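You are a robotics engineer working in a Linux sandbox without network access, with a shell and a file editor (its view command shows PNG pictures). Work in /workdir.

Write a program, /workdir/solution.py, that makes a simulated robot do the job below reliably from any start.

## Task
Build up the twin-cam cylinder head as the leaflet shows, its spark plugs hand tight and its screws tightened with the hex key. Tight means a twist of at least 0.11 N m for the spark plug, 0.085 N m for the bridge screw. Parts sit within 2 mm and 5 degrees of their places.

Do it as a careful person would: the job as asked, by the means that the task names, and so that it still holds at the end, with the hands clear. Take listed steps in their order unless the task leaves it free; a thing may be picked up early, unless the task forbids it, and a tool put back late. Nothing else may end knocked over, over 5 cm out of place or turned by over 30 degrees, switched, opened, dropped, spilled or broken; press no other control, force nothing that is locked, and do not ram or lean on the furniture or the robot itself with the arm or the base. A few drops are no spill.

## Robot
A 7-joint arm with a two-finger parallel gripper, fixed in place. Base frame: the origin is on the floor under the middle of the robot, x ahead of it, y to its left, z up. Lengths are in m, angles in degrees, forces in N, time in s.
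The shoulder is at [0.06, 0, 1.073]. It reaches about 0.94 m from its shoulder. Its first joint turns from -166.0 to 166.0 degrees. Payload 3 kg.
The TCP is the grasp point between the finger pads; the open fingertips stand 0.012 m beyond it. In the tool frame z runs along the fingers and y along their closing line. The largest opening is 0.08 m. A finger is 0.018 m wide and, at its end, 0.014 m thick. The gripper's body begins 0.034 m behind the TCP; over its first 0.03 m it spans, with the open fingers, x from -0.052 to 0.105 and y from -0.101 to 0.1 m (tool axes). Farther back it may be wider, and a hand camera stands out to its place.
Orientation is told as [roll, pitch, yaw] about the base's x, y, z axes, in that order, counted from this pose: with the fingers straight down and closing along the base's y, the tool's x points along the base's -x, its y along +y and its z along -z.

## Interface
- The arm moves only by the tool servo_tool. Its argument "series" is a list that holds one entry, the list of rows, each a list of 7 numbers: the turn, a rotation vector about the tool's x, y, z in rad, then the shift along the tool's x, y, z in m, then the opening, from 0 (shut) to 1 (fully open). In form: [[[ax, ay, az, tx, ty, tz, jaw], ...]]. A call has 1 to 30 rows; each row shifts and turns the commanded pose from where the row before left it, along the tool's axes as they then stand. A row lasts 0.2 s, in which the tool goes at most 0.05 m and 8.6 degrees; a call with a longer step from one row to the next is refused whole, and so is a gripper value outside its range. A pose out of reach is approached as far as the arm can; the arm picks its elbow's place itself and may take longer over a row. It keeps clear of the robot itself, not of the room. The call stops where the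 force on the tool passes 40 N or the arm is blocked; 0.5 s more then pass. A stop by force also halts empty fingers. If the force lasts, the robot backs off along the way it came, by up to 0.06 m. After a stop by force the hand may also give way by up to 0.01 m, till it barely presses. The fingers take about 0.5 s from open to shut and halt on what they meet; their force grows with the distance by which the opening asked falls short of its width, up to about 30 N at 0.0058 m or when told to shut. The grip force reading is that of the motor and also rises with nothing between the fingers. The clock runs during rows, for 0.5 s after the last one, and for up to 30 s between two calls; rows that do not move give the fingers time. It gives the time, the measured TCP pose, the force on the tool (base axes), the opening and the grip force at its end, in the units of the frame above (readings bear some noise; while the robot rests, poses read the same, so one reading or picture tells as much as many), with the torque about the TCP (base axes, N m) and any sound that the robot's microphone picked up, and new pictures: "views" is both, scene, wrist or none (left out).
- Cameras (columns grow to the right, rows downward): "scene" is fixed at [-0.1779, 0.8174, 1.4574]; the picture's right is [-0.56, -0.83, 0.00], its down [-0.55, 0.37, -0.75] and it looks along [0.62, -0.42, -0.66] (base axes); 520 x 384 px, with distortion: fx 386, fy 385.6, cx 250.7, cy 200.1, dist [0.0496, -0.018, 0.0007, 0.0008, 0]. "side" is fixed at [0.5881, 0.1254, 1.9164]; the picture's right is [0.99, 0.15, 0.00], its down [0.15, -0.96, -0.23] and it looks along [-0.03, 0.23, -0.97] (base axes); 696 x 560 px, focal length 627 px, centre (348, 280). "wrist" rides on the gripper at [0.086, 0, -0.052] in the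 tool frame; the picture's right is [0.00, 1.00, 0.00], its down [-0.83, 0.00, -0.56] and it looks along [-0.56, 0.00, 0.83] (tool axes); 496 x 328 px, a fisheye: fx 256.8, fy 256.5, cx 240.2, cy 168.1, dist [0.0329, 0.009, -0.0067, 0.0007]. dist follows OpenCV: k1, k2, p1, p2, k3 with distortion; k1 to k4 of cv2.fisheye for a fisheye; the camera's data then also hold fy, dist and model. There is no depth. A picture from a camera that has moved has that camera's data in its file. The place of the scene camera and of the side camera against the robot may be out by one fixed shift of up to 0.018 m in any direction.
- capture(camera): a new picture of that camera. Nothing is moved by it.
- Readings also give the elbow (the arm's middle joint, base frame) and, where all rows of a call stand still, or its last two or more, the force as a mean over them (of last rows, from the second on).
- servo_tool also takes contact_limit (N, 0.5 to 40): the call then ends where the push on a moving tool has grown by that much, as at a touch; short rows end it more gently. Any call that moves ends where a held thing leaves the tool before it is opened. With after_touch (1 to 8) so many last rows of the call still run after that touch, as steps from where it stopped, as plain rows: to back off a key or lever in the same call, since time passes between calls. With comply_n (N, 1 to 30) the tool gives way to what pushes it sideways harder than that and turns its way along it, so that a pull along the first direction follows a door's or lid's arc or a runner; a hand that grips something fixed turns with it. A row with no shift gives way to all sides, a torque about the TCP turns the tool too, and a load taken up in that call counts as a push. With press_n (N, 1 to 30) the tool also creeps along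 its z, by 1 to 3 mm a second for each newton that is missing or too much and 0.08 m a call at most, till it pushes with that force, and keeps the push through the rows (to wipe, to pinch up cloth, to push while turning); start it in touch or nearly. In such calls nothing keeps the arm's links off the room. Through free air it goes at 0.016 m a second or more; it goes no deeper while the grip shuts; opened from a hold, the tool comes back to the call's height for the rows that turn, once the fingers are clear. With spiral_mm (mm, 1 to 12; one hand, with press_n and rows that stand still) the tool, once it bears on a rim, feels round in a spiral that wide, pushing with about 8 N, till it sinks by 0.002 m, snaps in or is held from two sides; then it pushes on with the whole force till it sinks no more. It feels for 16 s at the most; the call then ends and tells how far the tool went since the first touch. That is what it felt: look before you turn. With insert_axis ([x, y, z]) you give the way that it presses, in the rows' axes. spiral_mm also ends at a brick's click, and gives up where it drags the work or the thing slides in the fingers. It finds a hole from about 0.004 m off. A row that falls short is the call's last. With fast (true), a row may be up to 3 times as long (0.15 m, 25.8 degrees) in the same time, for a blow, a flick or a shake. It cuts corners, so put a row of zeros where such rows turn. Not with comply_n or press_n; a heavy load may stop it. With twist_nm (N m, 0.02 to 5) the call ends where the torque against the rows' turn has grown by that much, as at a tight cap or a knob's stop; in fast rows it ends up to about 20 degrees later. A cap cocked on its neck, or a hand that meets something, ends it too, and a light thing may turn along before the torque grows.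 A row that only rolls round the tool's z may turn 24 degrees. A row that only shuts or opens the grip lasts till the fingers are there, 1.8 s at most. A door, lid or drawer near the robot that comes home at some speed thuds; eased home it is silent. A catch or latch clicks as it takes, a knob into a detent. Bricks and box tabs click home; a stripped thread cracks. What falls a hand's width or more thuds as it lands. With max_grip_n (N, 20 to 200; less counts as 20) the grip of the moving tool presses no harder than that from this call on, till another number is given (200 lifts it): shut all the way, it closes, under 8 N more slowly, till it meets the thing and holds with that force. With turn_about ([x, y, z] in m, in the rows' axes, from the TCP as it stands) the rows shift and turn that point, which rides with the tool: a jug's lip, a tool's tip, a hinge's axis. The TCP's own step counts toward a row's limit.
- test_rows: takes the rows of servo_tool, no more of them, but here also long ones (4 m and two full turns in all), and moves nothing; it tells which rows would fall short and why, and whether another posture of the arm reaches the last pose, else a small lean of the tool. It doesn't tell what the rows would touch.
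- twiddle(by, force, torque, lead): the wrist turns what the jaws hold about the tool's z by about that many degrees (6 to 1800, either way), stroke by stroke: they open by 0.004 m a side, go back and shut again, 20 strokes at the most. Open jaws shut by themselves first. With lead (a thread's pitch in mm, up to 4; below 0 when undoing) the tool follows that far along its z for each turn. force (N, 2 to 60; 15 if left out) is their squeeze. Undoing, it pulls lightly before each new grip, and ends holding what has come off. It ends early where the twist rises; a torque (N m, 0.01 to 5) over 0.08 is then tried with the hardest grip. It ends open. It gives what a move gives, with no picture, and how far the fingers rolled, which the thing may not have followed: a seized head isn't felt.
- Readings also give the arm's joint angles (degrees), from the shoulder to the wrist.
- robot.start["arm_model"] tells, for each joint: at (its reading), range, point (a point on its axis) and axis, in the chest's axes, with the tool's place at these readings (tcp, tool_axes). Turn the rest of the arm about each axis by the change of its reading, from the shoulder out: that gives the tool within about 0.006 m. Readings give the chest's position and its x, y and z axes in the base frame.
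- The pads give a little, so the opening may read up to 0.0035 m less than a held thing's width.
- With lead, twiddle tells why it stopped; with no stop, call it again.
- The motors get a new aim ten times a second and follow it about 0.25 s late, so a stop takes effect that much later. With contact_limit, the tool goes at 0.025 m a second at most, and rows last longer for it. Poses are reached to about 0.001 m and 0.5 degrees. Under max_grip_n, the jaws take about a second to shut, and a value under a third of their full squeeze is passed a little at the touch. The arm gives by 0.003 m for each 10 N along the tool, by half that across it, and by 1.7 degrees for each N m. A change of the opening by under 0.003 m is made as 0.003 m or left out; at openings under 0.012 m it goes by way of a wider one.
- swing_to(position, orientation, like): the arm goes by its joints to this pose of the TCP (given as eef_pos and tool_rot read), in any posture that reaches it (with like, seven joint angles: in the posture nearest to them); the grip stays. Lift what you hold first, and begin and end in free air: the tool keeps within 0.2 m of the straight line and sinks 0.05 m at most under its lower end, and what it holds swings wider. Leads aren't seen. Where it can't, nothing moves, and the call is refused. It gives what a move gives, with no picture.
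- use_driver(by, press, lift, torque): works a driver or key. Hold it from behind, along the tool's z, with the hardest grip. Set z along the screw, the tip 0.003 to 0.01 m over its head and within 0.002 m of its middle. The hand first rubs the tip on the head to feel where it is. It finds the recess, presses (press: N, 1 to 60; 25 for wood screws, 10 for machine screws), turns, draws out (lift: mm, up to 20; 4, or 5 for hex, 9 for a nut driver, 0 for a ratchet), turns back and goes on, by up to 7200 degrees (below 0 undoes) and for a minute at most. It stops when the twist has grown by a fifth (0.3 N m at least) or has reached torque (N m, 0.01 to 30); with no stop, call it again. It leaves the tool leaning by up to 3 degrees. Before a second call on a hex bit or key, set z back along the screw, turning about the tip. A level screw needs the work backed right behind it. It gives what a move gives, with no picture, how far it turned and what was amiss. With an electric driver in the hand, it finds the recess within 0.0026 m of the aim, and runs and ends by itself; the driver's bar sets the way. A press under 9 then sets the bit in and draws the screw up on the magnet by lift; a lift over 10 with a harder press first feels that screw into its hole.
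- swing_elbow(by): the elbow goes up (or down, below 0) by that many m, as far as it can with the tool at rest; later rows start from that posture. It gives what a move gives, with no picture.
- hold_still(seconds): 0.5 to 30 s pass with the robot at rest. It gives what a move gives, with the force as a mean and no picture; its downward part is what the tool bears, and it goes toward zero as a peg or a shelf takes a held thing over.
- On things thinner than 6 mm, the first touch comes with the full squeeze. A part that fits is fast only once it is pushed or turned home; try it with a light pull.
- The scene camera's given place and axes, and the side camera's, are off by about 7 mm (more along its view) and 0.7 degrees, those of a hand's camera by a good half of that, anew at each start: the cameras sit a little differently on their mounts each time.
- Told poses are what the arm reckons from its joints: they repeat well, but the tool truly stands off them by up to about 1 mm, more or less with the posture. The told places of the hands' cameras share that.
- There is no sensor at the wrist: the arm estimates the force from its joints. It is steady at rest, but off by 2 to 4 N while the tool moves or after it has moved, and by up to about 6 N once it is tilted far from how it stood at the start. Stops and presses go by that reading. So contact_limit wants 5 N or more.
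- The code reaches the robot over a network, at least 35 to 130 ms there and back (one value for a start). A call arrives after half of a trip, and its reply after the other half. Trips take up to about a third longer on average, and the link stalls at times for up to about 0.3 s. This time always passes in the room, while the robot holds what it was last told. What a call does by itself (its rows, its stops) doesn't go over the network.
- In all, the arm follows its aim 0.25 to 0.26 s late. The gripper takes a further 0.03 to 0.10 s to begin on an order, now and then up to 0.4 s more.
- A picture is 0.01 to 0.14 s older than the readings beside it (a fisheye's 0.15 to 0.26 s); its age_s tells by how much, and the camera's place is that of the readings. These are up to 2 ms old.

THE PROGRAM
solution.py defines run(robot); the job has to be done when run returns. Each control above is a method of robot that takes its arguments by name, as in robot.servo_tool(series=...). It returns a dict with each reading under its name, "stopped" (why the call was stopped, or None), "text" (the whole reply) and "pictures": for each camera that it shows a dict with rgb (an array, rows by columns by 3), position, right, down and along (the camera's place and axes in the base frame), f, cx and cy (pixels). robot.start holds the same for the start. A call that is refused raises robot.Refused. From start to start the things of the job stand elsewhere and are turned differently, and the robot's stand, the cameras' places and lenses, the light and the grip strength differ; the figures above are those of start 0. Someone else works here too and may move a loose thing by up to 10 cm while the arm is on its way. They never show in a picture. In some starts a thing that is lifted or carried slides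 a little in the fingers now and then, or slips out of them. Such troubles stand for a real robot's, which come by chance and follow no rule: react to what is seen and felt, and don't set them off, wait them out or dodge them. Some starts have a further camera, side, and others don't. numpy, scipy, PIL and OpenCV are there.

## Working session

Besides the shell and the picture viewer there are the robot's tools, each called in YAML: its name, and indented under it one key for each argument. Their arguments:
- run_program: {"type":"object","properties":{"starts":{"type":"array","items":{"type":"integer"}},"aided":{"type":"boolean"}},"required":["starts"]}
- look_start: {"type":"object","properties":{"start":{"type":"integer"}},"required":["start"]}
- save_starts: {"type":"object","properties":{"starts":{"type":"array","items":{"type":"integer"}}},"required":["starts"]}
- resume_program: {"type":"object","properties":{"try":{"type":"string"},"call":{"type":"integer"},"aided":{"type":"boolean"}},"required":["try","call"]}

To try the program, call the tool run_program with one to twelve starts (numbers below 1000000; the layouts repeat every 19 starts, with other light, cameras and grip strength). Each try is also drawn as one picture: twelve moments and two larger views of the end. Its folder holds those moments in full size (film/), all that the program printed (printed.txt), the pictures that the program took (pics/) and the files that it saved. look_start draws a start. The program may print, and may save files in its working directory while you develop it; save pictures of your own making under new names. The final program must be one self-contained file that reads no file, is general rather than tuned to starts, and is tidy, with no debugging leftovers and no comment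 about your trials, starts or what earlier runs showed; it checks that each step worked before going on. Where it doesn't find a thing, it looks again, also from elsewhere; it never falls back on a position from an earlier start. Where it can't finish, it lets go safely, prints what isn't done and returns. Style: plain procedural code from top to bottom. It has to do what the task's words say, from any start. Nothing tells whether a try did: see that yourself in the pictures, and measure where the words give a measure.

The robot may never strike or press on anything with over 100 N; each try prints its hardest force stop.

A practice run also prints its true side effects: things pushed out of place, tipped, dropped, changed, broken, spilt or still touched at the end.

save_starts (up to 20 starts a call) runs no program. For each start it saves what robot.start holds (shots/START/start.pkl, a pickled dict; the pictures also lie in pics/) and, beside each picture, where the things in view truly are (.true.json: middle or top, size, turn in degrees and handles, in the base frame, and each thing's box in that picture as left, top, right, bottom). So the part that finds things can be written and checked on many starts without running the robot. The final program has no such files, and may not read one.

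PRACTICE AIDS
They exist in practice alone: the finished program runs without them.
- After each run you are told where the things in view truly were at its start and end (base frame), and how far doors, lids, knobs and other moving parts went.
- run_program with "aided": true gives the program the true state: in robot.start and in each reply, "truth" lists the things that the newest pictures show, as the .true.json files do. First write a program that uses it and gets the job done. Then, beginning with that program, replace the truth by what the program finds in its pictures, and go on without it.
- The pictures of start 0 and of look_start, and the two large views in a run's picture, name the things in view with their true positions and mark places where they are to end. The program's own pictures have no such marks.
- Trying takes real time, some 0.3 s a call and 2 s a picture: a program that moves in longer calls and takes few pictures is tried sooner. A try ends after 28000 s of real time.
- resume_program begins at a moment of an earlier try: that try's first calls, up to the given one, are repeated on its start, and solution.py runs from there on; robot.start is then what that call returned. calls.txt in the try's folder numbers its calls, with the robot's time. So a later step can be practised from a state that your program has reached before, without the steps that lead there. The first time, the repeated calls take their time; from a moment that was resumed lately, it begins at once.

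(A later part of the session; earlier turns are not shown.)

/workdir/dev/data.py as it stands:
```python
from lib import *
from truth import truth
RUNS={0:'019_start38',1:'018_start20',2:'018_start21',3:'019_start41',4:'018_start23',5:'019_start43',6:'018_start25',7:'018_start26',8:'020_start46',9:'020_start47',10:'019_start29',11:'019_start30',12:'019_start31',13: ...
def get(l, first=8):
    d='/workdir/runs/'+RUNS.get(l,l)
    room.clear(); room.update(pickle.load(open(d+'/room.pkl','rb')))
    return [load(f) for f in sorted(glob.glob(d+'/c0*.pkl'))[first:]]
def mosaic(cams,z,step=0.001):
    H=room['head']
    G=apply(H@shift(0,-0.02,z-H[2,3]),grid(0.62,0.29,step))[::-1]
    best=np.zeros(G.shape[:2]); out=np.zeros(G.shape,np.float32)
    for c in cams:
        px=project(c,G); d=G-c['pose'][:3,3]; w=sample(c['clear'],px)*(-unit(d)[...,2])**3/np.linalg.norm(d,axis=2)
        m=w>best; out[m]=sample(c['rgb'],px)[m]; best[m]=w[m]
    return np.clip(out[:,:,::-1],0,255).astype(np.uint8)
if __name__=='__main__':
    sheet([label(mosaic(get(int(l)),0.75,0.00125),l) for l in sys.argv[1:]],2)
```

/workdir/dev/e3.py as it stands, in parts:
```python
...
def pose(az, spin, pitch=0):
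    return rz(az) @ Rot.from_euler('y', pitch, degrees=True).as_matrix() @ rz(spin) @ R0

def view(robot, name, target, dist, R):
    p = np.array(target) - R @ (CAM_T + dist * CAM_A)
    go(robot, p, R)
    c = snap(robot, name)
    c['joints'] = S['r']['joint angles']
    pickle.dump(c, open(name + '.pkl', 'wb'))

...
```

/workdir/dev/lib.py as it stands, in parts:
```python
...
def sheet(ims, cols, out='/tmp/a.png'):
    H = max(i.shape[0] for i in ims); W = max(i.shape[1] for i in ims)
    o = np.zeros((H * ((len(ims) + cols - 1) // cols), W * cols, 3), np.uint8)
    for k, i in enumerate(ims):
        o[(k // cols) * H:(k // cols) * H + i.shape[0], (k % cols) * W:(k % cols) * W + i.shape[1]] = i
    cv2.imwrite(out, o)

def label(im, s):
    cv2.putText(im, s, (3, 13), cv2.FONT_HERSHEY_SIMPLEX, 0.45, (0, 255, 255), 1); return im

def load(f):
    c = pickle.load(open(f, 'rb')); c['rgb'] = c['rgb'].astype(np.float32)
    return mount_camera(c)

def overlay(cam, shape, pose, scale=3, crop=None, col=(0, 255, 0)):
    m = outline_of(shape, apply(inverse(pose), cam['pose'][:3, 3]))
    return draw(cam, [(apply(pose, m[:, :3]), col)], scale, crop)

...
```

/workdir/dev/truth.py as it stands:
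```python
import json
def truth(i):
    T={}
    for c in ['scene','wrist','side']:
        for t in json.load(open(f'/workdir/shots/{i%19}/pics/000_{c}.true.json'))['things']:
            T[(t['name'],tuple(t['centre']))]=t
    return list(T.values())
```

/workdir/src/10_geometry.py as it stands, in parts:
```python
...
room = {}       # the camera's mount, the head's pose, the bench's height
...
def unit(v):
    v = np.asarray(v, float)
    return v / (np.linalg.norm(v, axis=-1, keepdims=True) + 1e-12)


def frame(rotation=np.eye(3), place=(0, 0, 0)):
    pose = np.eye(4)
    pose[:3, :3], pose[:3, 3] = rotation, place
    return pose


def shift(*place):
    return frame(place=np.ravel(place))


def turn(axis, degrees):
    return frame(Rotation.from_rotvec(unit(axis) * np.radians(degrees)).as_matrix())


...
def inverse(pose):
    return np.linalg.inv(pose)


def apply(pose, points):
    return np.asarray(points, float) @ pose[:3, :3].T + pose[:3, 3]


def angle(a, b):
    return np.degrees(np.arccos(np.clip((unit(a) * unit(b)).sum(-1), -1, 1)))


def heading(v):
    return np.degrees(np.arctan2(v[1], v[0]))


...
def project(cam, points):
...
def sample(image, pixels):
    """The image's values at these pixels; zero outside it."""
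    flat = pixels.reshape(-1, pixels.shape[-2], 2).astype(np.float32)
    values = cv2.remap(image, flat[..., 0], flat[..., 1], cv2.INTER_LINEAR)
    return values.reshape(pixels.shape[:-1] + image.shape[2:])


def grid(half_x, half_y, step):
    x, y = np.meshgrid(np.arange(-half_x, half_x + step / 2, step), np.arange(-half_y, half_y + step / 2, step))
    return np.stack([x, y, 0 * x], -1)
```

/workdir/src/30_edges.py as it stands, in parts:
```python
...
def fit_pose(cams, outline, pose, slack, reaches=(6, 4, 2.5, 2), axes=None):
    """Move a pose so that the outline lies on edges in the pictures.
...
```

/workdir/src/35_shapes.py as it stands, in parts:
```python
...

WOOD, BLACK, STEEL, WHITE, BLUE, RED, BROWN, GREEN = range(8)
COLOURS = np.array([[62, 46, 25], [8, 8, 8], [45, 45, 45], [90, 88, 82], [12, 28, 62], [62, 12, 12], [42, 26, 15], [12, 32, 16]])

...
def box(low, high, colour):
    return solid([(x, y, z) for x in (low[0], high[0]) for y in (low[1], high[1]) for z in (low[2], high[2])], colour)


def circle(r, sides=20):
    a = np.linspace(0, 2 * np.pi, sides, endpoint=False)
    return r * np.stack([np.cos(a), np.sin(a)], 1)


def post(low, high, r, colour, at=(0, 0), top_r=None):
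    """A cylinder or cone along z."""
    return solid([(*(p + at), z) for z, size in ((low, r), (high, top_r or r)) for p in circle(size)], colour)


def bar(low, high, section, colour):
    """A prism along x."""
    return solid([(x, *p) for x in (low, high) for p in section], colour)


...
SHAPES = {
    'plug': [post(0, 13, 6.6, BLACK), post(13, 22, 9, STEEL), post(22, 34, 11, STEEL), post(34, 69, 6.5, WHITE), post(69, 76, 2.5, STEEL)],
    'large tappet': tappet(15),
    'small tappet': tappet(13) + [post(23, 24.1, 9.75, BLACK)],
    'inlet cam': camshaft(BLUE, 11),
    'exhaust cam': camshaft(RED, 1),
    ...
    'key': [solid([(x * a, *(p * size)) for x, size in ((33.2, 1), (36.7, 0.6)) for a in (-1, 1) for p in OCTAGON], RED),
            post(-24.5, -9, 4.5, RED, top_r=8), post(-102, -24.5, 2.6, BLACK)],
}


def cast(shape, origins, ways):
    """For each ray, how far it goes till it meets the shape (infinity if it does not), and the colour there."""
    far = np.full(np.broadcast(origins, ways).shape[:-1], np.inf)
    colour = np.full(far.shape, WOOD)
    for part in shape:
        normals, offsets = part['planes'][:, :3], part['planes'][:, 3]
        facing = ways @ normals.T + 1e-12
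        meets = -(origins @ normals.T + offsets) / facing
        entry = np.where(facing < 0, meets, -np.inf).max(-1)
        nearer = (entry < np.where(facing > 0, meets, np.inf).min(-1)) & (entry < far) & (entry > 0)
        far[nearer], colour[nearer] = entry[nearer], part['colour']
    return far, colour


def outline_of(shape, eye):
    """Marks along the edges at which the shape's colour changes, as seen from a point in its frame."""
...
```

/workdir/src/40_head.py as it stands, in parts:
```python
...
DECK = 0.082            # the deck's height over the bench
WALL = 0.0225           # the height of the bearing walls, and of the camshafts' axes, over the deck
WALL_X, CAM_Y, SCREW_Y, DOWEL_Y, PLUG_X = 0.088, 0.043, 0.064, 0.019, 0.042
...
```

View /tmp/a.png

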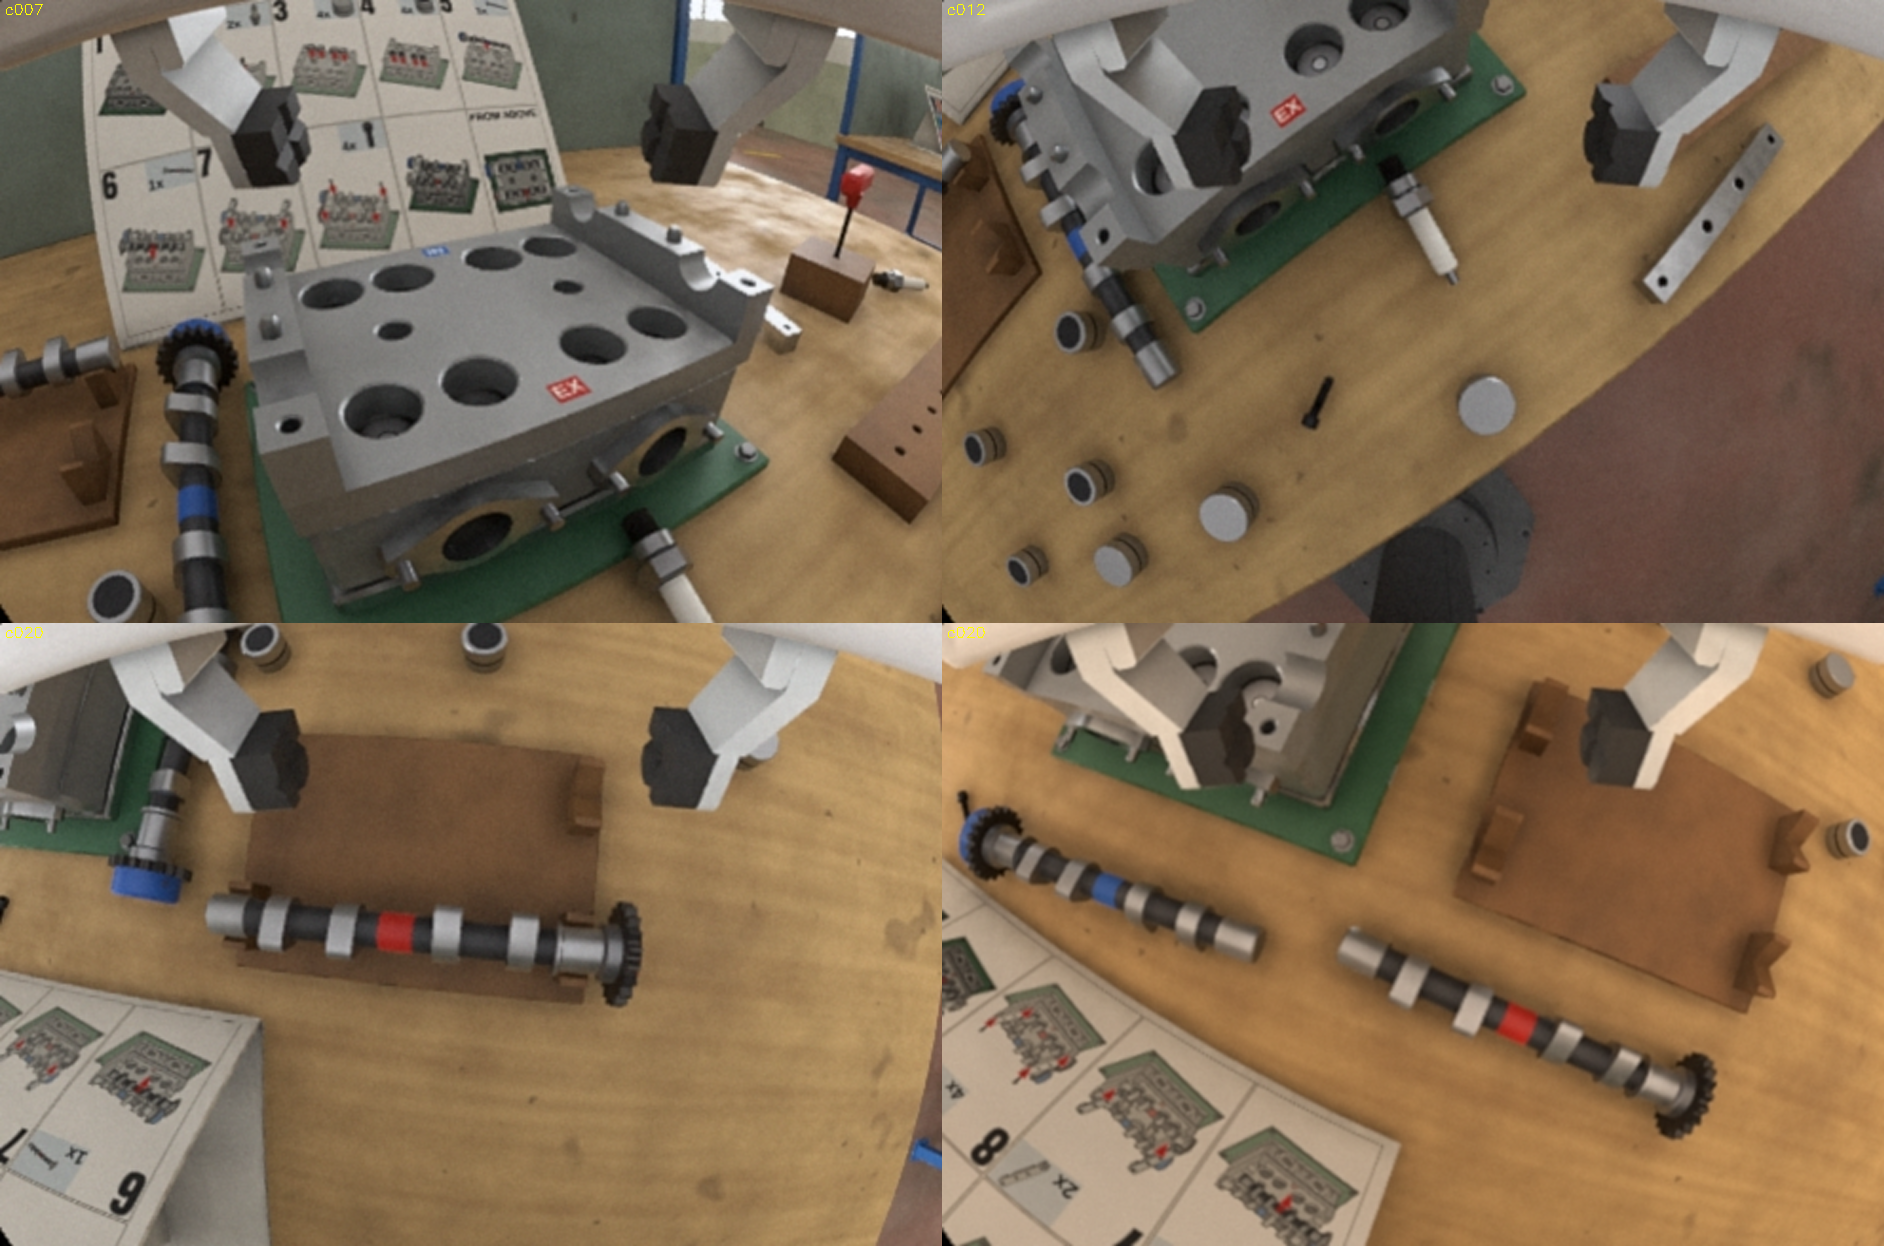

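```bash
cd /workdir/dev && cat > t9.py <<'EOF'
from data import *
for l in (4,6,11,9):
    cams=get(l,0); out=[]
    for cam in cams:
        g = grid(0.55, 0.19, 0.005) + [0, -0.04, -DECK]
        p = apply(room['head'], g)
        px = project(cam, p); ok = (sample(cam['clear'], px) > .99)
        s = np.log(sample(cam['rgb'], px)[ok]+2); u=s[:,0]-s[:,1]; v=s[:,2]-s[:,1]
        k=(v<-0.2)&(u<0.5)&(u>0.05)
        out.append([np.percentile(u[k],40), np.median(v[k]), np.median(s[k].mean(1)), k.sum()])
    print(l); print(np.array(out).T.round(2)[:3])
EOF
python3 t9.py
```

```text
4
[[ 0.21  0.2   0.2   0.22  0.22  0.21  0.2   0.22  0.21  0.21  0.21  0.21  0.22  0.23  0.23  0.23  0.23  0.22  0.22  0.22  0.23]
 [-0.38 -0.36 -0.35 -0.39 -0.4  -0.39 -0.35 -0.39 -0.38 -0.4  -0.4  -0.4  -0.4  -0.39 -0.4  -0.4  -0.39 -0.38 -0.37 -0.38 -0.39]
 [ 4.72  4.8   4.76  4.68  4.62  4.73  4.66  4.6   4.81  4.67  4.79  4.6   4.55  4.48  4.53  4.51  4.36  4.5   4.66  4.69  4.48]]
6
[[ 0.3   0.29  0.29  0.3   0.3   0.29  0.3   0.31  0.31  0.31  0.3   0.3   0.3   0.3   0.3   0.29  0.28  0.28  0.3   0.31  0.31  0.31]
 [-0.5  -0.46 -0.47 -0.5  -0.5  -0.47 -0.5  -0.49 -0.5  -0.5  -0.5  -0.5  -0.49 -0.5  -0.51 -0.5  -0.49 -0.49 -0.48 -0.49 -0.5  -0.5 ]
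 [ 4.79  4.81  4.74  4.74  4.79  4.8   4.65  4.7   4.8   4.7   4.74  4.77  4.71  4.67  4.68  4.84  4.92  4.74  4.75  4.68  4.73  4.73]]
11
[[ 0.13  0.12  0.12  0.14  0.14  0.12  0.14  0.14  0.14  0.13  0.13  0.14  0.13  0.13  0.14  0.13  0.13  0.13  0.13  0.14  0.15  0.15]
 [-0.31 -0.28 -0.28 -0.32 -0.32 -0.29 -0.32 -0.32 -0.31 -0.31 -0.32 -0.32 -0.32 -0.32 -0.32 -0.31 -0.3  -0.3  -0.31 -0.32 -0.32 -0.32]
 [ 4.74  4.8   4.76  4.66  4.42  4.79  4.49  4.72  4.74  4.71  4.76  4.73  4.78  4.71  4.53  4.59  4.64  4.42  4.4   4.72  4.59  4.59]]
9
[[ 0.3   0.27  0.26  0.3   0.3   0.28  0.29  0.3   0.3   0.3   0.3   0.3   0.29  0.29  0.29  0.28  0.28  0.28  0.29  0.31  0.32  0.32]
 [-0.51 -0.44 -0.43 -0.52 -0.52 -0.48 -0.49 -0.51 -0.52 -0.52 -0.52 -0.52 -0.51 -0.51 -0.52 -0.51 -0.51 -0.5  -0.49 -0.52 -0.52 -0.52]
 [ 4.8   4.89  4.89  4.72  4.79  4.85  4.54  4.78  4.83  4.79  4.89  4.78  4.89  4.89  4.94  4.87  4.85  4.75  4.75  4.6   4.67  4.62]]
```

```bash
cd /workdir/dev && cat > t10.py <<'EOF'
from data import *
for l in range(19):
    print(l, [(t['name'][:7], t['tilt'], round(t['centre'][2]*1000-740,1)) for t in truth(l) if ('plug' in t['name'] or 'screw' in t['name'] or ('cam' in t['name'] and t['centre'][2]<0.775) or (t['tilt']>1))])
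print([t for t in truth(0) if 'head' in t['name'] or 'inlet' in t['name']])
cams=get(4,0); H=room['head']
# elevations of the head: rectify onto planes
ims=[]
def plane(cam,o,u,v,hu,hv,step=0.00025):
    g=grid(hu,hv,step)[::-1]; p=apply(H,np.array(o)+g[...,:1]*u+g[...,1:2]*v)
    im=np.clip(sample(cam['rgb'],project(cam,p))*1.4,0,255).astype(np.uint8)[:,:,::-1].copy()
    for k in np.arange(-0.12,0.121,0.02):
        x=int((k+hu)/step); cv2.line(im,(x,0),(x,8),(0,255,255),1); cv2.putText(im,'%d'%round(1000*(k+np.dot(o,u))),(x-10,20),0,0.35,(0,255,255))
        y=int((hv-k)/step); cv2.line(im,(0,y),(8,y),(0,255,255),1); cv2.putText(im,'%d'%round(1000*(k+np.dot(o,v))),(10,y+4),0,0.35,(0,255,255))
    return im
for k,y in ((6,-0.072),(11,-0.072),(6,-0.088),(11,-0.088)):
    ims.append(label(plane(cams[k],(0,y,-0.03),X,Z,0.12,0.06),'          y=%g'%y))
sheet(ims,2)
EOF
python3 t10.py
```

```text
0 [('spark p', 90, 10.0), ('spark p', 90, 10.0), ('bridge ', 84, 4.0), ('bridge ', 84, 4.0)]
1 [('spark p', 90, 10.0), ('spark p', 90, 10.0), ('bridge ', 84, 4.0), ('bridge ', 84, 4.0)]
2 [('spark p', 90, 10.0), ('spark p', 90, 10.0), ('bridge ', 84, 4.0), ('bridge ', 84, 4.0)]
3 [('inlet c', 24, 19.0), ('spark p', 90, 10.0), ('spark p', 90, 10.0), ('bridge ', 84, 4.0), ('bridge ', 84, 4.0)]
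4 [('inlet c', 81, 19.0), ('spark p', 90, 10.0), ('spark p', 99, 10.0), ('bridge ', 84, 4.0), ('bridge ', 84, 4.0)]
5 [('spark p', 90, 10.0), ('spark p', 90, 10.0), ('bridge ', 84, 4.0), ('bridge ', 84, 4.0)]
6 [('inlet c', 81, 19.0), ('exhaust', 10, 18.0), ('spark p', 90, 10.0), ('spark p', 90, 10.0), ('bridge ', 84, 12.0), ('bridge ', 84, 4.0)]
7 [('spark p', 90, 10.0), ('spark p', 90, 10.0), ('bridge ', 84, 4.0), ('bridge ', 84, 4.0)]
8 [('inlet c', 149, 19.0), ('spark p', 90, 10.0), ('spark p', 90, 10.0), ('bridge ', 107, 9.0), ('bridge ', 84, 4.0)]
9 [('inlet c', 91, 19.0), ('spark p', 90, 10.0), ('spark p', 90, 10.0), ('bridge ', 84, 4.0), ('bridge ', 84, 4.0)]
10 [('spark p', 90, 10.0), ('spark p', 90, 10.0), ('bridge ', 84, 4.0), ('bridge ', 84, 4.0)]
11 [('spark p', 90, 10.0), ('spark p', 90, 10.0), ('bridge ', 84, 4.0), ('bridge ', 84, 4.0)]
12 [('spark p', 84, 12.0), ('spark p', 90, 10.0), ('bridge ', 84, 4.0), ('bridge ', 84, 4.0)]
13 [('spark p', 90, 10.0), ('spark p', 90, 10.0), ('bridge ', 106, 8.0), ('bridge ', 84, 4.0)]
14 [('spark p', 90, 10.0), ('spark p', 90, 10.0), ('bridge ', 84, 4.0), ('bridge ', 84, 4.0)]
15 [('exhaust', 10, 18.0), ('spark p', 90, 10.0), ('spark p', 90, 10.0), ('bridge ', 84, 4.0), ('bridge ', 84, 4.0)]
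16 [('spark p', 90, 10.0), ('spark p', 90, 10.0), ('bridge ', 84, 4.0), ('bridge ', 101, 8.0)]
17 [('spark p', 90, 10.0), ('spark p', 90, 10.0), ('bridge ', 84, 4.0), ('bridge ', 84, 4.0)]
18 [('exhaust', 10, 18.0), ('spark p', 90, 10.0), ('spark p', 90, 10.0), ('bridge ', 84, 4.0), ('bridge ', 84, 4.0)]
[{'name': 'inlet camshaft', 'centre': [0.407, 0.655, 0.776], 'size': [0.227, 0.051, 0.051], 'yaw': -40.0, 'tilt': 0, 'foot_top_z': [0.75, 0.801], 'box': [258, 94, 345, 185]}]
```

View /tmp/a.png

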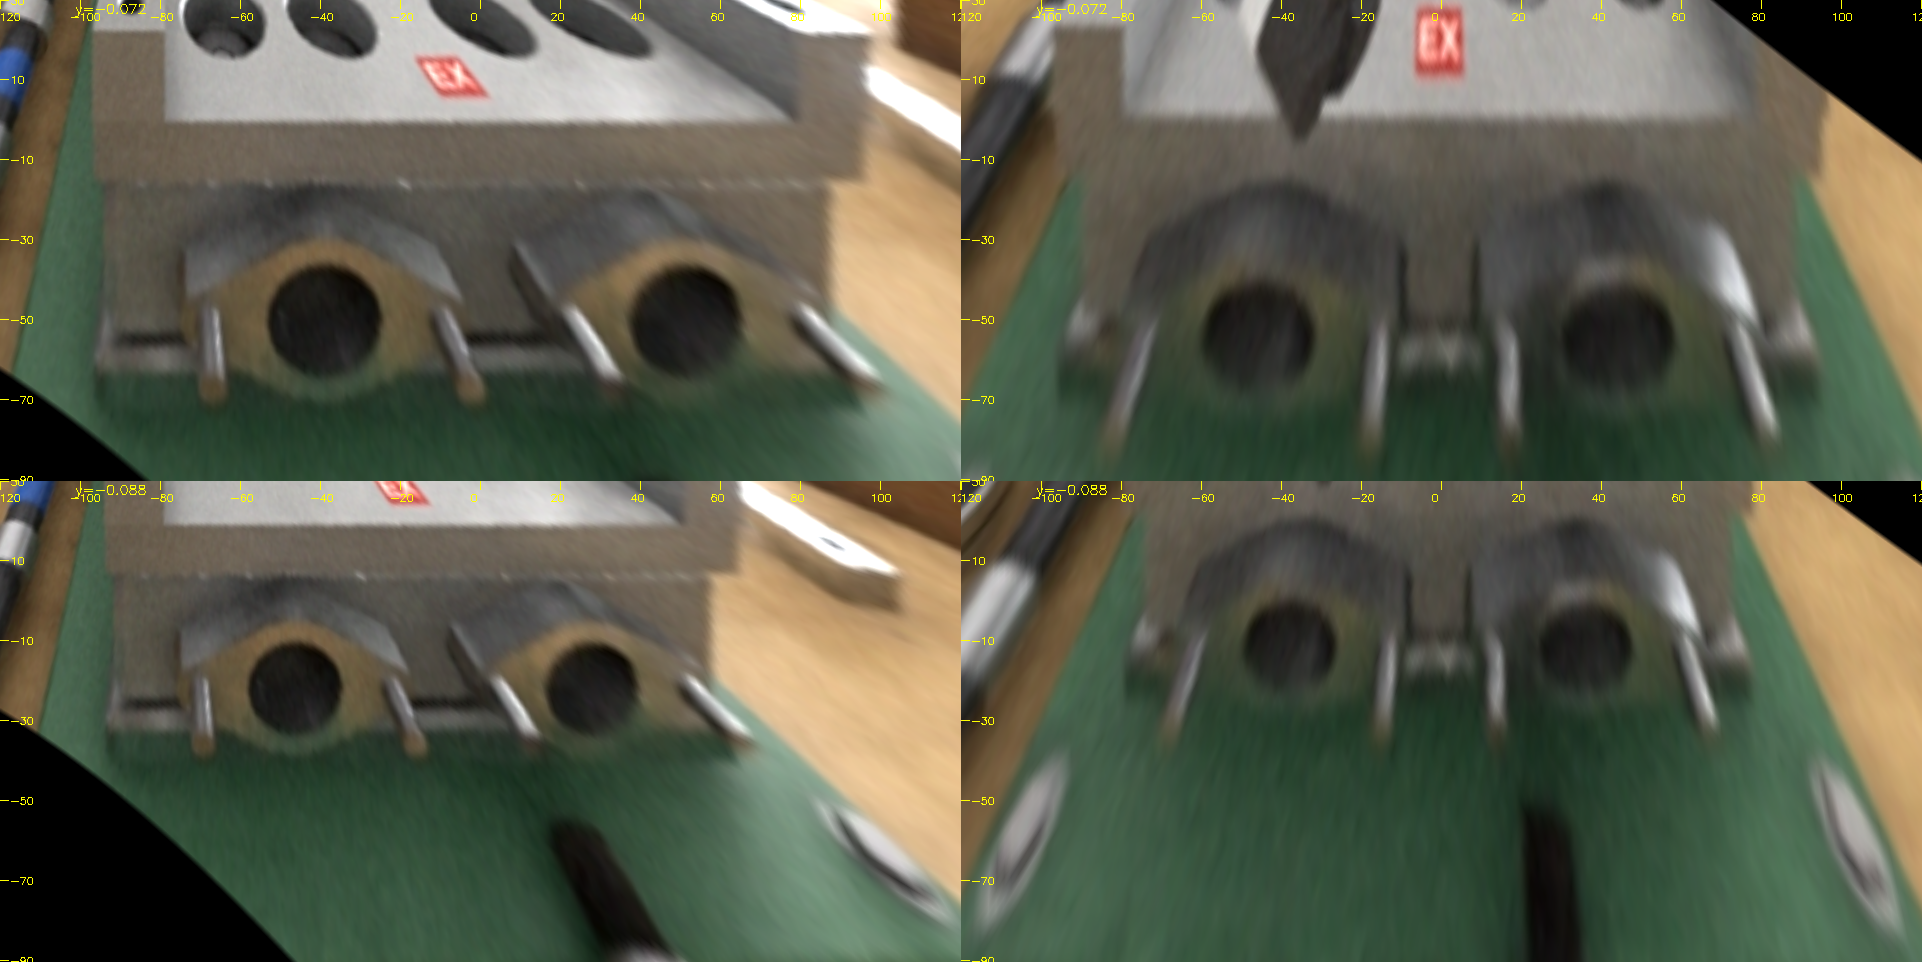

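```bash
cd /workdir && python3 - <<'EOF'
import re
s=open('src/35_shapes.py').read()
s=s.replace("""            post(-24.5, -9, 4.5, RED, top_r=8), post(-102, -24.5, 2.6, BLACK)],
}""","""            post(-24.5, -9, 4.5, RED, top_r=8), post(-102, -24.5, 2.6, BLACK)],
    'stand': [box((-35, -35, 0), (35, 35, 40), BROWN)],
    'block': [box((-115, -30, 0), (115, 30, 20), BROWN)]
             + [post(19, 20.1, r, BLACK, (x, 0)) for x, r in ((-95, 3.2), (-65, 3.2), (-35, 3.2), (-5, 3.2), (40, 7), (90, 7))],
    'rack': [box((-98, -70, 0), (98, 70, 6), BROWN)]
            + [bar(x - 6, x + 6, [(y, 0), (y, 21), (y + 14 * a, 35), (y + 20 * a, 29), (y + 20 * a, 0)], BROWN)
               for x in (-90, 90) for y in (-40, 40) for a in (-1, 1)],
    'leaflet': [bar(-210, 210, [(0, 0), (185, 220), (260, 0)], WHITE)],
    'head': [box((-121, -96, -82), (121, 96, -73), GREEN), box((-94, -67, -73), (94, 67, -16), STEEL), box((-97.5, -72, -16), (97.5, 72, 0), STEEL)]
            + [part for a in (-1, 1) for b in (-1, 1) for part in (
                post(-73, -66, 6.5, STEEL, (109 * a, 84 * b)), post(22, 31, 3.5, STEEL, (88 * a, 19 * b)),
                box((79 * a, 0, 0), (97.5 * a, 72 * b, 22.5), STEEL), box((8 * a, 66 * b, -59), (76 * a, 77 * b, -21), STEEL),
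                box((11 * a, 77 * b, -43), (17 * a, 88 * b, -37), STEEL), box((67 * a, 77 * b, -43), (73 * a, 88 * b, -37), STEEL))],
}""")
open('src/35_shapes.py','w').write(s)
EOF
cat > src/50_survey.py <<'EOF'


# ---------------------------------------------------------------- finding things on the bench

def lying(height, pitch):
    return shift(0, 0, height) @ turn(Y, pitch)


# For each kind, in the order of the search: how many there are, and the ways in which it rests on the bench.
STOCK = {
    'leaflet': (1, [shift(0, 0, 0)]),
    'key': (1, [shift(0, 0, 0.112)]),
    'inlet cam': (1, [shift(0, 0, 0.036), lying(0.018, 4)]),
    'exhaust cam': (1, [shift(0, 0, 0.036), lying(0.018, 4)]),
    'bridge': (2, [shift(0, 0, 0)]),
    'plug': (2, [lying(0.010, 90) @ shift(0, 0, -0.038)]),
    'large tappet': (4, [shift(0, 0, 0)]),
    'small tappet': (4, [shift(0, 0, 0)]),
    'screw': (4, [lying(0.0043, 84) @ shift(0, 0, -0.0155)]),
    'block': (1, [shift(0, 0, 0)]),
    'rack': (1, [shift(0, 0, 0)]),
}


def hues(rgb):
    """Redness, blueness and brightness, on a log scale."""
    level = np.log(rgb + 2)
    return level[..., 0] - level[..., 1], level[..., 2] - level[..., 1], level.mean(-1)


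def learn_wood(cams):
    spots = apply(room['head'], grid(0.5, 0.15, 0.005) - [0, 0.04, DECK])
    red, blue, _ = hues(np.vstack([sample(cam['rgb'], project(cam, spots))[sample(cam['clear'], project(cam, spots)) > 0.99] for cam in cams]))
    yellowish = (blue < -0.2) & (red > 0.05) & (red < 0.5)
    room['wood'] = np.percentile(red[yellowish], 40), np.median(blue[yellowish])


def sort_colours(cam):
    """One layer for each colour, told against the bench's wood; all are zero where the picture does not count."""
    red, blue, light = hues(cv2.GaussianBlur(cam['rgb'], (0, 0), 0.6))
    red, blue = red - room['wood'][0], blue - room['wood'][1]
    wooden = np.hypot(red, blue) < 0.06
    light = light - (np.clip(np.median(light[wooden]), 4.3, 5.0) if wooden.sum() > 2000 else 4.7)
    grey, lit = blue - red > 0.28, light > -1.3
    label = np.select([red > 0.5, lit & (blue > 0.65), lit & (red < -0.38) & (blue < 0.28), (light < -1.05) | (grey & (light < -0.55)),
                       grey, blue > 0.15, red > 0.07], [RED, BLUE, GREEN, BLACK, STEEL, FLOOR, BROWN], WOOD)
    cam['colours'] = np.eye(len(COLOURS), dtype=np.float32)[label] * cam['clear'][..., None]


def blank_out(cams, thing):
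    """Take a thing that is known out of the pictures' colour layers. Bases, on which others may lie, stay."""
    for cam in cams:
        cover = np.zeros(cam['clear'].shape, np.uint8)
        for part in SHAPES[thing['kind']]:
            points = apply(thing['pose'], np.vstack([part['corners'], part['edges'][:, :3]]))
            points = points[angle(points - cam['pose'][:3, 3], cam['pose'][:3, 2]) < 80]
            if len(points) and part['colour'] not in (BROWN, GREEN):
                cv2.fillConvexPoly(cover, cv2.convexHull(project(cam, points).round().astype(np.int32)), 1)
        cam['colours'][cv2.dilate(cover, np.ones((3, 3), np.uint8)) > 0] = 0


def colour_map(cams, spots):
    """The share of each colour at a grid of points, from the pictures that look most squarely down on them."""
    votes = np.zeros(spots.shape[:2] + (len(COLOURS),), np.float32)
    for cam in cams:
        square = np.clip(-unit(spots - cam['pose'][:3, 3])[..., 2], 0, 1)
        rows, columns = np.flatnonzero((square > 0.55).any(1)), np.flatnonzero((square > 0.55).any(0))
        if len(rows):
            part = np.s_[rows[0]:rows[-1] + 1, columns[0]:columns[-1] + 1]
            votes[part] += sample(cam['colours'], project(cam, spots[part])) * square[part][..., None] ** 12
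    return votes / (votes.sum(2, keepdims=True) + 0.002)


def top_view(kind, rest, step):
    """A resting thing from above, as weights for its colours and for the rim around it, and its mean height."""
    corners = apply(rest, np.vstack([part['corners'] for part in SHAPES[kind]]))
    half = step * np.ceil((np.linalg.norm(corners[:, :2], axis=1).max() + 0.007) / step)
    above = grid(half, half, step) + Z
    far, colour = cast(SHAPES[kind], apply(inverse(rest), above), -rest[2, :3])
    inside = np.isfinite(far)
    if kind == 'leaflet':
        inside &= above[..., 1] < 0.03
    colour[colour == WHITE] = STEEL
    gap = step * cv2.distanceTransform(np.uint8(~inside), cv2.DIST_L2, 3)
    layers = {c: inside & (colour == c) for c in np.unique(colour[inside])}
    layers['rim'] = (gap > 0.0025) & (gap < 0.007) & ~np.isfinite(far)
    total = sum(layer.sum() ** 0.5 for layer in layers.values())
    return {c: np.float32(layer / layer.sum() ** 0.5 / total) for c, layer in layers.items()}, np.mean(1 - far[inside])


def likely_poses(cams, kind, zone):
    """Where the pictures look like a thing of this kind, as scores and poses, the best first."""
    found, step = [], 0.003 if kind in ('leaflet', 'block', 'rack') else 0.0015
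    for rest in STOCK[kind][1]:
        layers, height = top_view(kind, rest, step)
        spots = apply(zone['pose'], grid(*zone['half'], step) + height * Z)
        shares = colour_map(cams, spots)
        unknown = 1 - shares.sum(2)
        maps = {c: shares[..., c] for c in layers if c != 'rim'}
        maps['rim'] = shares.sum(2) - sum(maps.values()) - (0 if BROWN not in maps else shares[..., FLOOR])
        size = len(layers['rim'])
        best, best_yaw = np.zeros(unknown.shape), np.zeros(unknown.shape)
        for yaw in {'leaflet': range(-20, 21, 2), 'large tappet': [0], 'small tappet': [0]}.get(kind, range(0, 360, 10 if size < 70 else 4)):
            turned = cv2.getRotationMatrix2D((size // 2, size // 2), -yaw, 1)
            score = sum(cv2.filter2D(maps[c] + 0.5 * unknown, -1, cv2.warpAffine(layer, turned, (size, size)))
                        for c, layer in layers.items())
            best_yaw[score > best] = yaw
            best = np.maximum(best, score)
        for _ in range(STOCK[kind][0] + 3):
            row, column = np.unravel_index(best.argmax(), best.shape)
            found.append((best[row, column], shift(spots[row, column] - height * Z) @ frame(zone['pose'][:3, :3]) @ turn(Z, best_yaw[row, column]) @ rest))
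            cv2.circle(best, (int(column), int(row)), 8, 0, -1)
    return sorted(found, key=lambda item: -item[0])
EOF
sed -i 's/^WOOD, BLACK, STEEL, WHITE, BLUE, RED, BROWN, GREEN = range(8)/WOOD, BLACK, STEEL, WHITE, BLUE, RED, BROWN, GREEN, FLOOR = range(9)/; s/\[42, 26, 15\], \[12, 32, 16\]\])/[42, 26, 15], [12, 32, 16], [35, 25, 22]])/' src/35_shapes.py
cd dev && cat > t11.py <<'EOF'
from data import *
import time
l=int(sys.argv[1])
allc=get(l,0); learn_wood(allc[:8]); cams=allc[8:]
for c in cams: sort_colours(c)
H=room['head']; blank_out(cams,dict(kind='head',pose=H))
zone=dict(pose=H@shift(0,-0.02,-DECK),half=(0.62,0.29))
for kind,(n,_) in STOCK.items():
    t=time.time(); f=likely_poses(cams,kind,zone)
    print(kind,round(time.time()-t,1),[(round(float(s),2),*(apply(inverse(H),p[:3,3])[:2]*1000).round().astype(int).tolist()) for s,p in f[:n+2]])
    for s,p in f[:n]: blank_out(cams,dict(kind=kind,pose=p))
EOF
python3 t11.py 4; python3 t11.py 6
```

```text
leaflet 0.3 [(0.94, -8, 182), (0.91, -35, 182), (0.9, 19, 182)]
key 1.1 [(0.76, 350, -4), (0.72, 362, -1), (0.66, 337, -7)]
inlet cam 11.4 [(0.81, -148, -8), (0.7, -299, 119), (0.63, -149, -10)]
exhaust cam 11.1 [(0.82, -301, 119), (0.68, -299, 119), (0.58, -148, -8)]
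bridge 2.9 [(0.9, 241, 35), (0.89, 175, -217), (0.77, 163, -218), (0.77, 187, -214)]
plug 1.5 [(0.87, 29, -84), (0.82, 429, -19), (0.66, 498, -75), (0.66, 27, -96)]
large tappet 0.3 [(0.99, -166, -188), (0.99, -262, -176), (0.99, -7, -220), (0.98, -488, -20), (0.72, -185, -46), (0.72, -322, -52)]
small tappet 0.3 [(0.93, -356, -140), (0.92, -185, -46), (0.92, -244, -124), (0.91, -323, -52), (0.66, -166, -188), (0.66, -262, -176)]
screw 1.0 [(0.91, 114, 24), (0.9, 186, 46), (0.86, 42, 162), (0.86, -68, -160), (0.84, -167, -289), (0.79, -197, 14)]
block 1.4 [(0.9, 274, -145), (0.74, 247, -145), (0.74, 304, -145)]
rack 0.9 [(0.84, -299, 80), (0.78, -323, 77), (0.77, -272, 80)]
leaflet 0.3 [(0.94, 7, 209), (0.91, 31, 206), (0.89, -20, 212)]
key 1.1 [(0.72, 365, -41), (0.67, 377, -43), (0.64, 353, -43)]
inlet cam 11.6 [(0.78, 11, 157), (0.7, 10, 154), (0.66, -230, 140)]
exhaust cam 10.9 [(0.78, -230, 140), (0.7, -229, 139), (0.61, 11, 157)]
bridge 2.9 [(0.89, 218, -11), (0.87, 199, -82), (0.77, 206, -14), (0.77, 211, -83)]
plug 1.5 [(0.85, 340, -233), (0.82, 494, -48), (0.68, 253, -218), (0.67, 418, -92)]
large tappet 0.4 [(0.99, -244, -152), (0.99, -385, -175), (0.99, -7, -145), (0.99, -499, -65), (0.76, -25, -310), (0.74, -419, -50)]
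small tappet 0.4 [(0.93, -161, -158), (0.92, -214, -211), (0.92, -311, -236), (0.91, -419, -50), (0.67, -76, 151), (0.66, -7, -145)]
screw 1.0 [(0.91, 88, -82), (0.86, 135, -223), (0.85, 186, 166), (0.84, 102, -195), (0.83, 388, -66), (0.81, 344, -68)]
block 1.4 [(0.92, 274, -145), (0.77, 247, -145), (0.77, 304, -145)]
rack 0.9 [(0.91, -281, 20), (0.84, -254, 20), (0.81, -308, 20)]
```

```bash
cd /workdir && python3 - <<'EOF'
s=open('src/50_survey.py').read()
s=s.replace("""step = [], 0.003 if kind in ('leaflet', 'block', 'rack') else 0.0015""","""step = [], 0.0015 if size_of(kind) < 0.1 else 0.003""")
s=s.replace("""        maps['rim'] = shares.sum(2) - sum(maps.values()) - (0 if BROWN not in maps else shares[..., FLOOR])
""","""        maps['rim'] = shares[..., WOOD] + shares[..., GREEN] + (0 if BROWN in maps else shares[..., BROWN] + 0.5 * shares[..., FLOOR])
""")
s=s.replace("""range(0, 360, 10 if size < 70 else 4)""","""range(0, 360, 10 if size_of(kind) < 0.1 else 4)""")
s=s.replace("""part['colour'] not in (BROWN, GREEN):""","""(part['colour'] not in (BROWN, GREEN) or thing['kind'] == 'stand'):""")
s=s.replace("""    corners = apply(rest, np.vstack([part['corners'] for part in SHAPES[kind]]))
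""","""    corners = apply(rest, corners_of(kind))
""")
s+='''

def best_views(cams, kind, pose, n=4):
    """The pictures that show a thing best, without what other things hide."""
    points = apply(pose, corners_of(kind)[::3])[None]
    views = [dict(cam, clear=cam['colours'].sum(2)) for cam in cams]
    worth = [sample(view['clear'], project(view, points)).mean() / np.linalg.norm(view['pose'][:3, 3] - pose[:3, 3]) ** 2 for view in views]
    return [views[i] for i in np.argsort(worth)[::-1][:n] if worth[i] > 0.35 * max(worth)]


def refit(views, kind, pose, reaches=(6, 4, 2.5, 2)):
    """A resting thing's exact pose from its outline, and how well that outline fits."""
    give = (0.004, 5) if kind in ('plug', 'screw', 'inlet cam', 'exhaust cam') else (0.0005, 0.2)
    return fit_pose(views, lambda eye: outline_of(SHAPES[kind], eye), pose, (0.005, 0.005, give[0], give[1], give[1], 5), reaches,
                    shift(middle_of(kind, pose)))
'''
open('src/50_survey.py','w').write(s)
s=open('src/35_shapes.py').read()
s=s.replace('''def cast(shape''','''def corners_of(kind):
    return np.vstack([part['corners'] for part in SHAPES[kind]])


def size_of(kind):
    return np.ptp(corners_of(kind), axis=0).max()


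def middle_of(kind, pose):
    return apply(pose, (corners_of(kind).min(0) + corners_of(kind).max(0)) / 2)


def cast(shape''')
open('src/35_shapes.py','w').write(s)
EOF
cd dev && cat > t11.py <<'EOF'
from data import *
import time
def detect(l):
    allc=get(l,0); learn_wood(allc[:8]); cams=allc[8:]
    for c in cams: sort_colours(c)
    H=room['head']; blank_out(cams,dict(kind='head',pose=H))
    zone=dict(pose=H@shift(0,-0.02,-DECK),half=(0.62,0.29)); out=[]
    for kind,(n,_) in STOCK.items():
        t=time.time(); f=likely_poses(cams,kind,zone); r=[]
        for s,p in f[:n]:
            v=best_views(cams,kind,p); q,sh=refit(v,kind,p); r.append((round(float(s),2),round(float(sh),2),len(v)))
            out.append(dict(kind=kind,pose=q,views=[[i for i,c in enumerate(cams) if c['pose'] is w['pose']][0] for w in v]))
            blank_out(cams,out[-1])
            if kind=='key':
                out.append(dict(kind='stand',pose=shift(*q[:2,3],room['bench'])@turn(Z,heading(q[:3,0])),views=out[-1]['views'])); blank_out(cams,out[-1])
        print(kind,round(time.time()-t,1),r,round(float(f[n][0]),2))
    pickle.dump(out,open(f'/tmp/det{l}.pkl','wb'))
    return cams,out
if __name__=='__main__':
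  for l in sys.argv[1:]:
    cams,out=detect(int(l)); seen=set(); ims=[]
    for t in out:
        if t['kind'] in seen: continue
        seen.add(t['kind']); big=size_of(t['kind'])>0.1
        ims.append(label(overlay(cams[t['views'][0]],SHAPES[t['kind']],t['pose'],{True:1.6,False:4}[big] if t['kind']!='leaflet' else 0.9,(460,300)) if False else overlay(cams[t['views'][0]],SHAPES[t['kind']],t['pose'],2 if big else 4,(480,340)),t['kind']))
    sheet(ims,4)
EOF
python3 t11.py 1
```

```text
leaflet 0.4 [(0.91, 0.14, 2)] 0.89
key 0.7 [(0.88, 0.79, 2)] 0.71
inlet cam 4.4 [(0.75, 0.51, 4)] 0.66
exhaust cam 4.2 [(0.76, 0.58, 3)] 0.63
bridge 1.3 [(0.73, 0.76, 4), (0.72, 0.73, 4)] 0.62
plug 2.0 [(0.85, 0.75, 3), (0.83, 0.77, 3)] 0.66
large tappet 0.7 [(0.99, 0.66, 3), (0.99, 0.62, 3), (0.98, 0.66, 4), (0.98, 0.71, 2)] 0.73
small tappet 0.8 [(0.92, 0.65, 2), (0.91, 0.77, 3), (0.91, 0.65, 4), (0.86, 0.69, 3)] 0.66
screw 1.6 [(0.87, 0.86, 4), (0.87, 0.86, 4), (0.85, 0.86, 4), (0.84, 0.89, 4)] 0.77
block 1.7 [(0.85, 0.84, 3)] 0.73
rack 1.3 [(0.83, 0.7, 4)] 0.79
```

View /tmp/a.png

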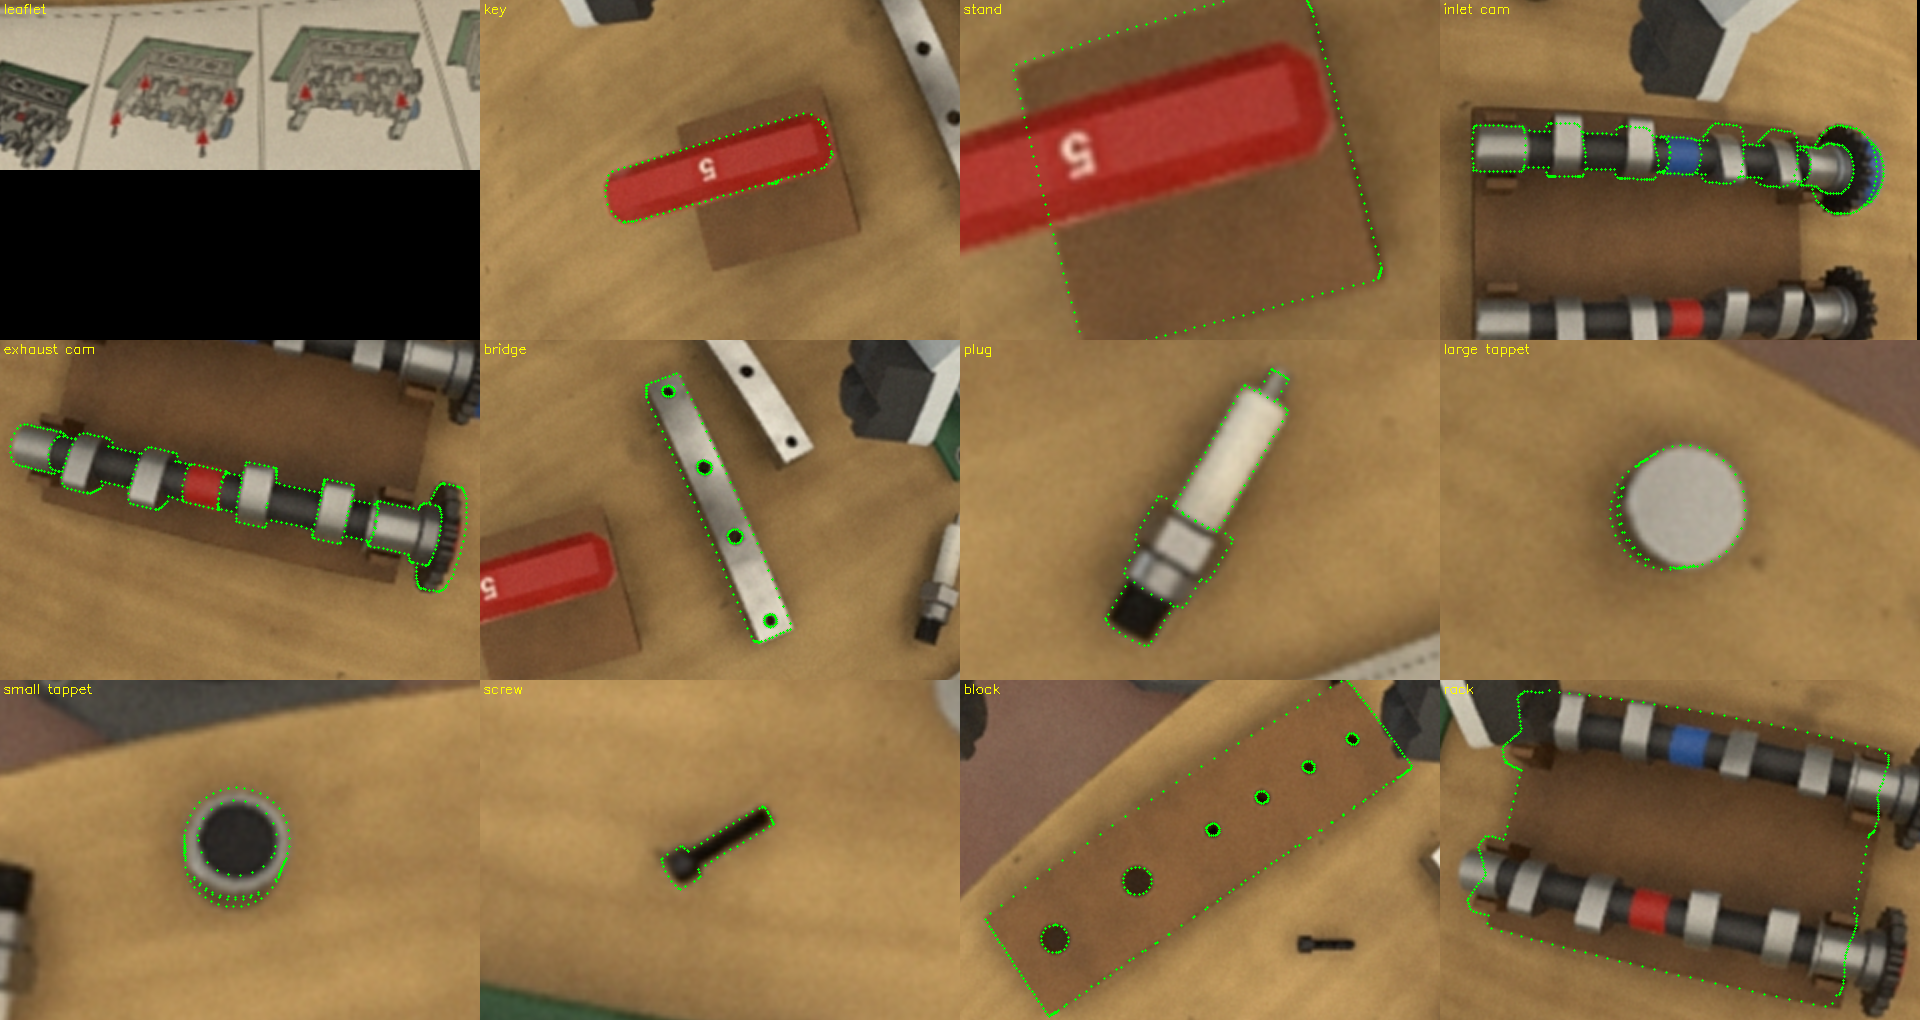

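```bash
cd /workdir/dev && cat > t12.py <<'EOF'
from data import *
room.update(pickle.load(open('../runs/008_start0/room.pkl','rb'))); H=room['head']
ims=[]
for f in ('010_start0/c035camup','013_start0/c048brup','013_start0/c047brover'):
    c=load('../runs/'+f+'.pkl'); ims.append(overlay(c,SHAPES['inlet cam'],H@shift(0,CAM_Y,WALL),1.9))
c=load('../runs/010_start0/c029cam0.pkl'); ims.append(overlay(c,SHAPES['inlet cam'],shift(0.407, 0.655, 0.776) @ turn(Z, -40) @ shift(0.0125, 0, 0),1.9))
sheet([ims[0],ims[3]],2)
EOF
python3 t12.py
```

```text
(no output)
```

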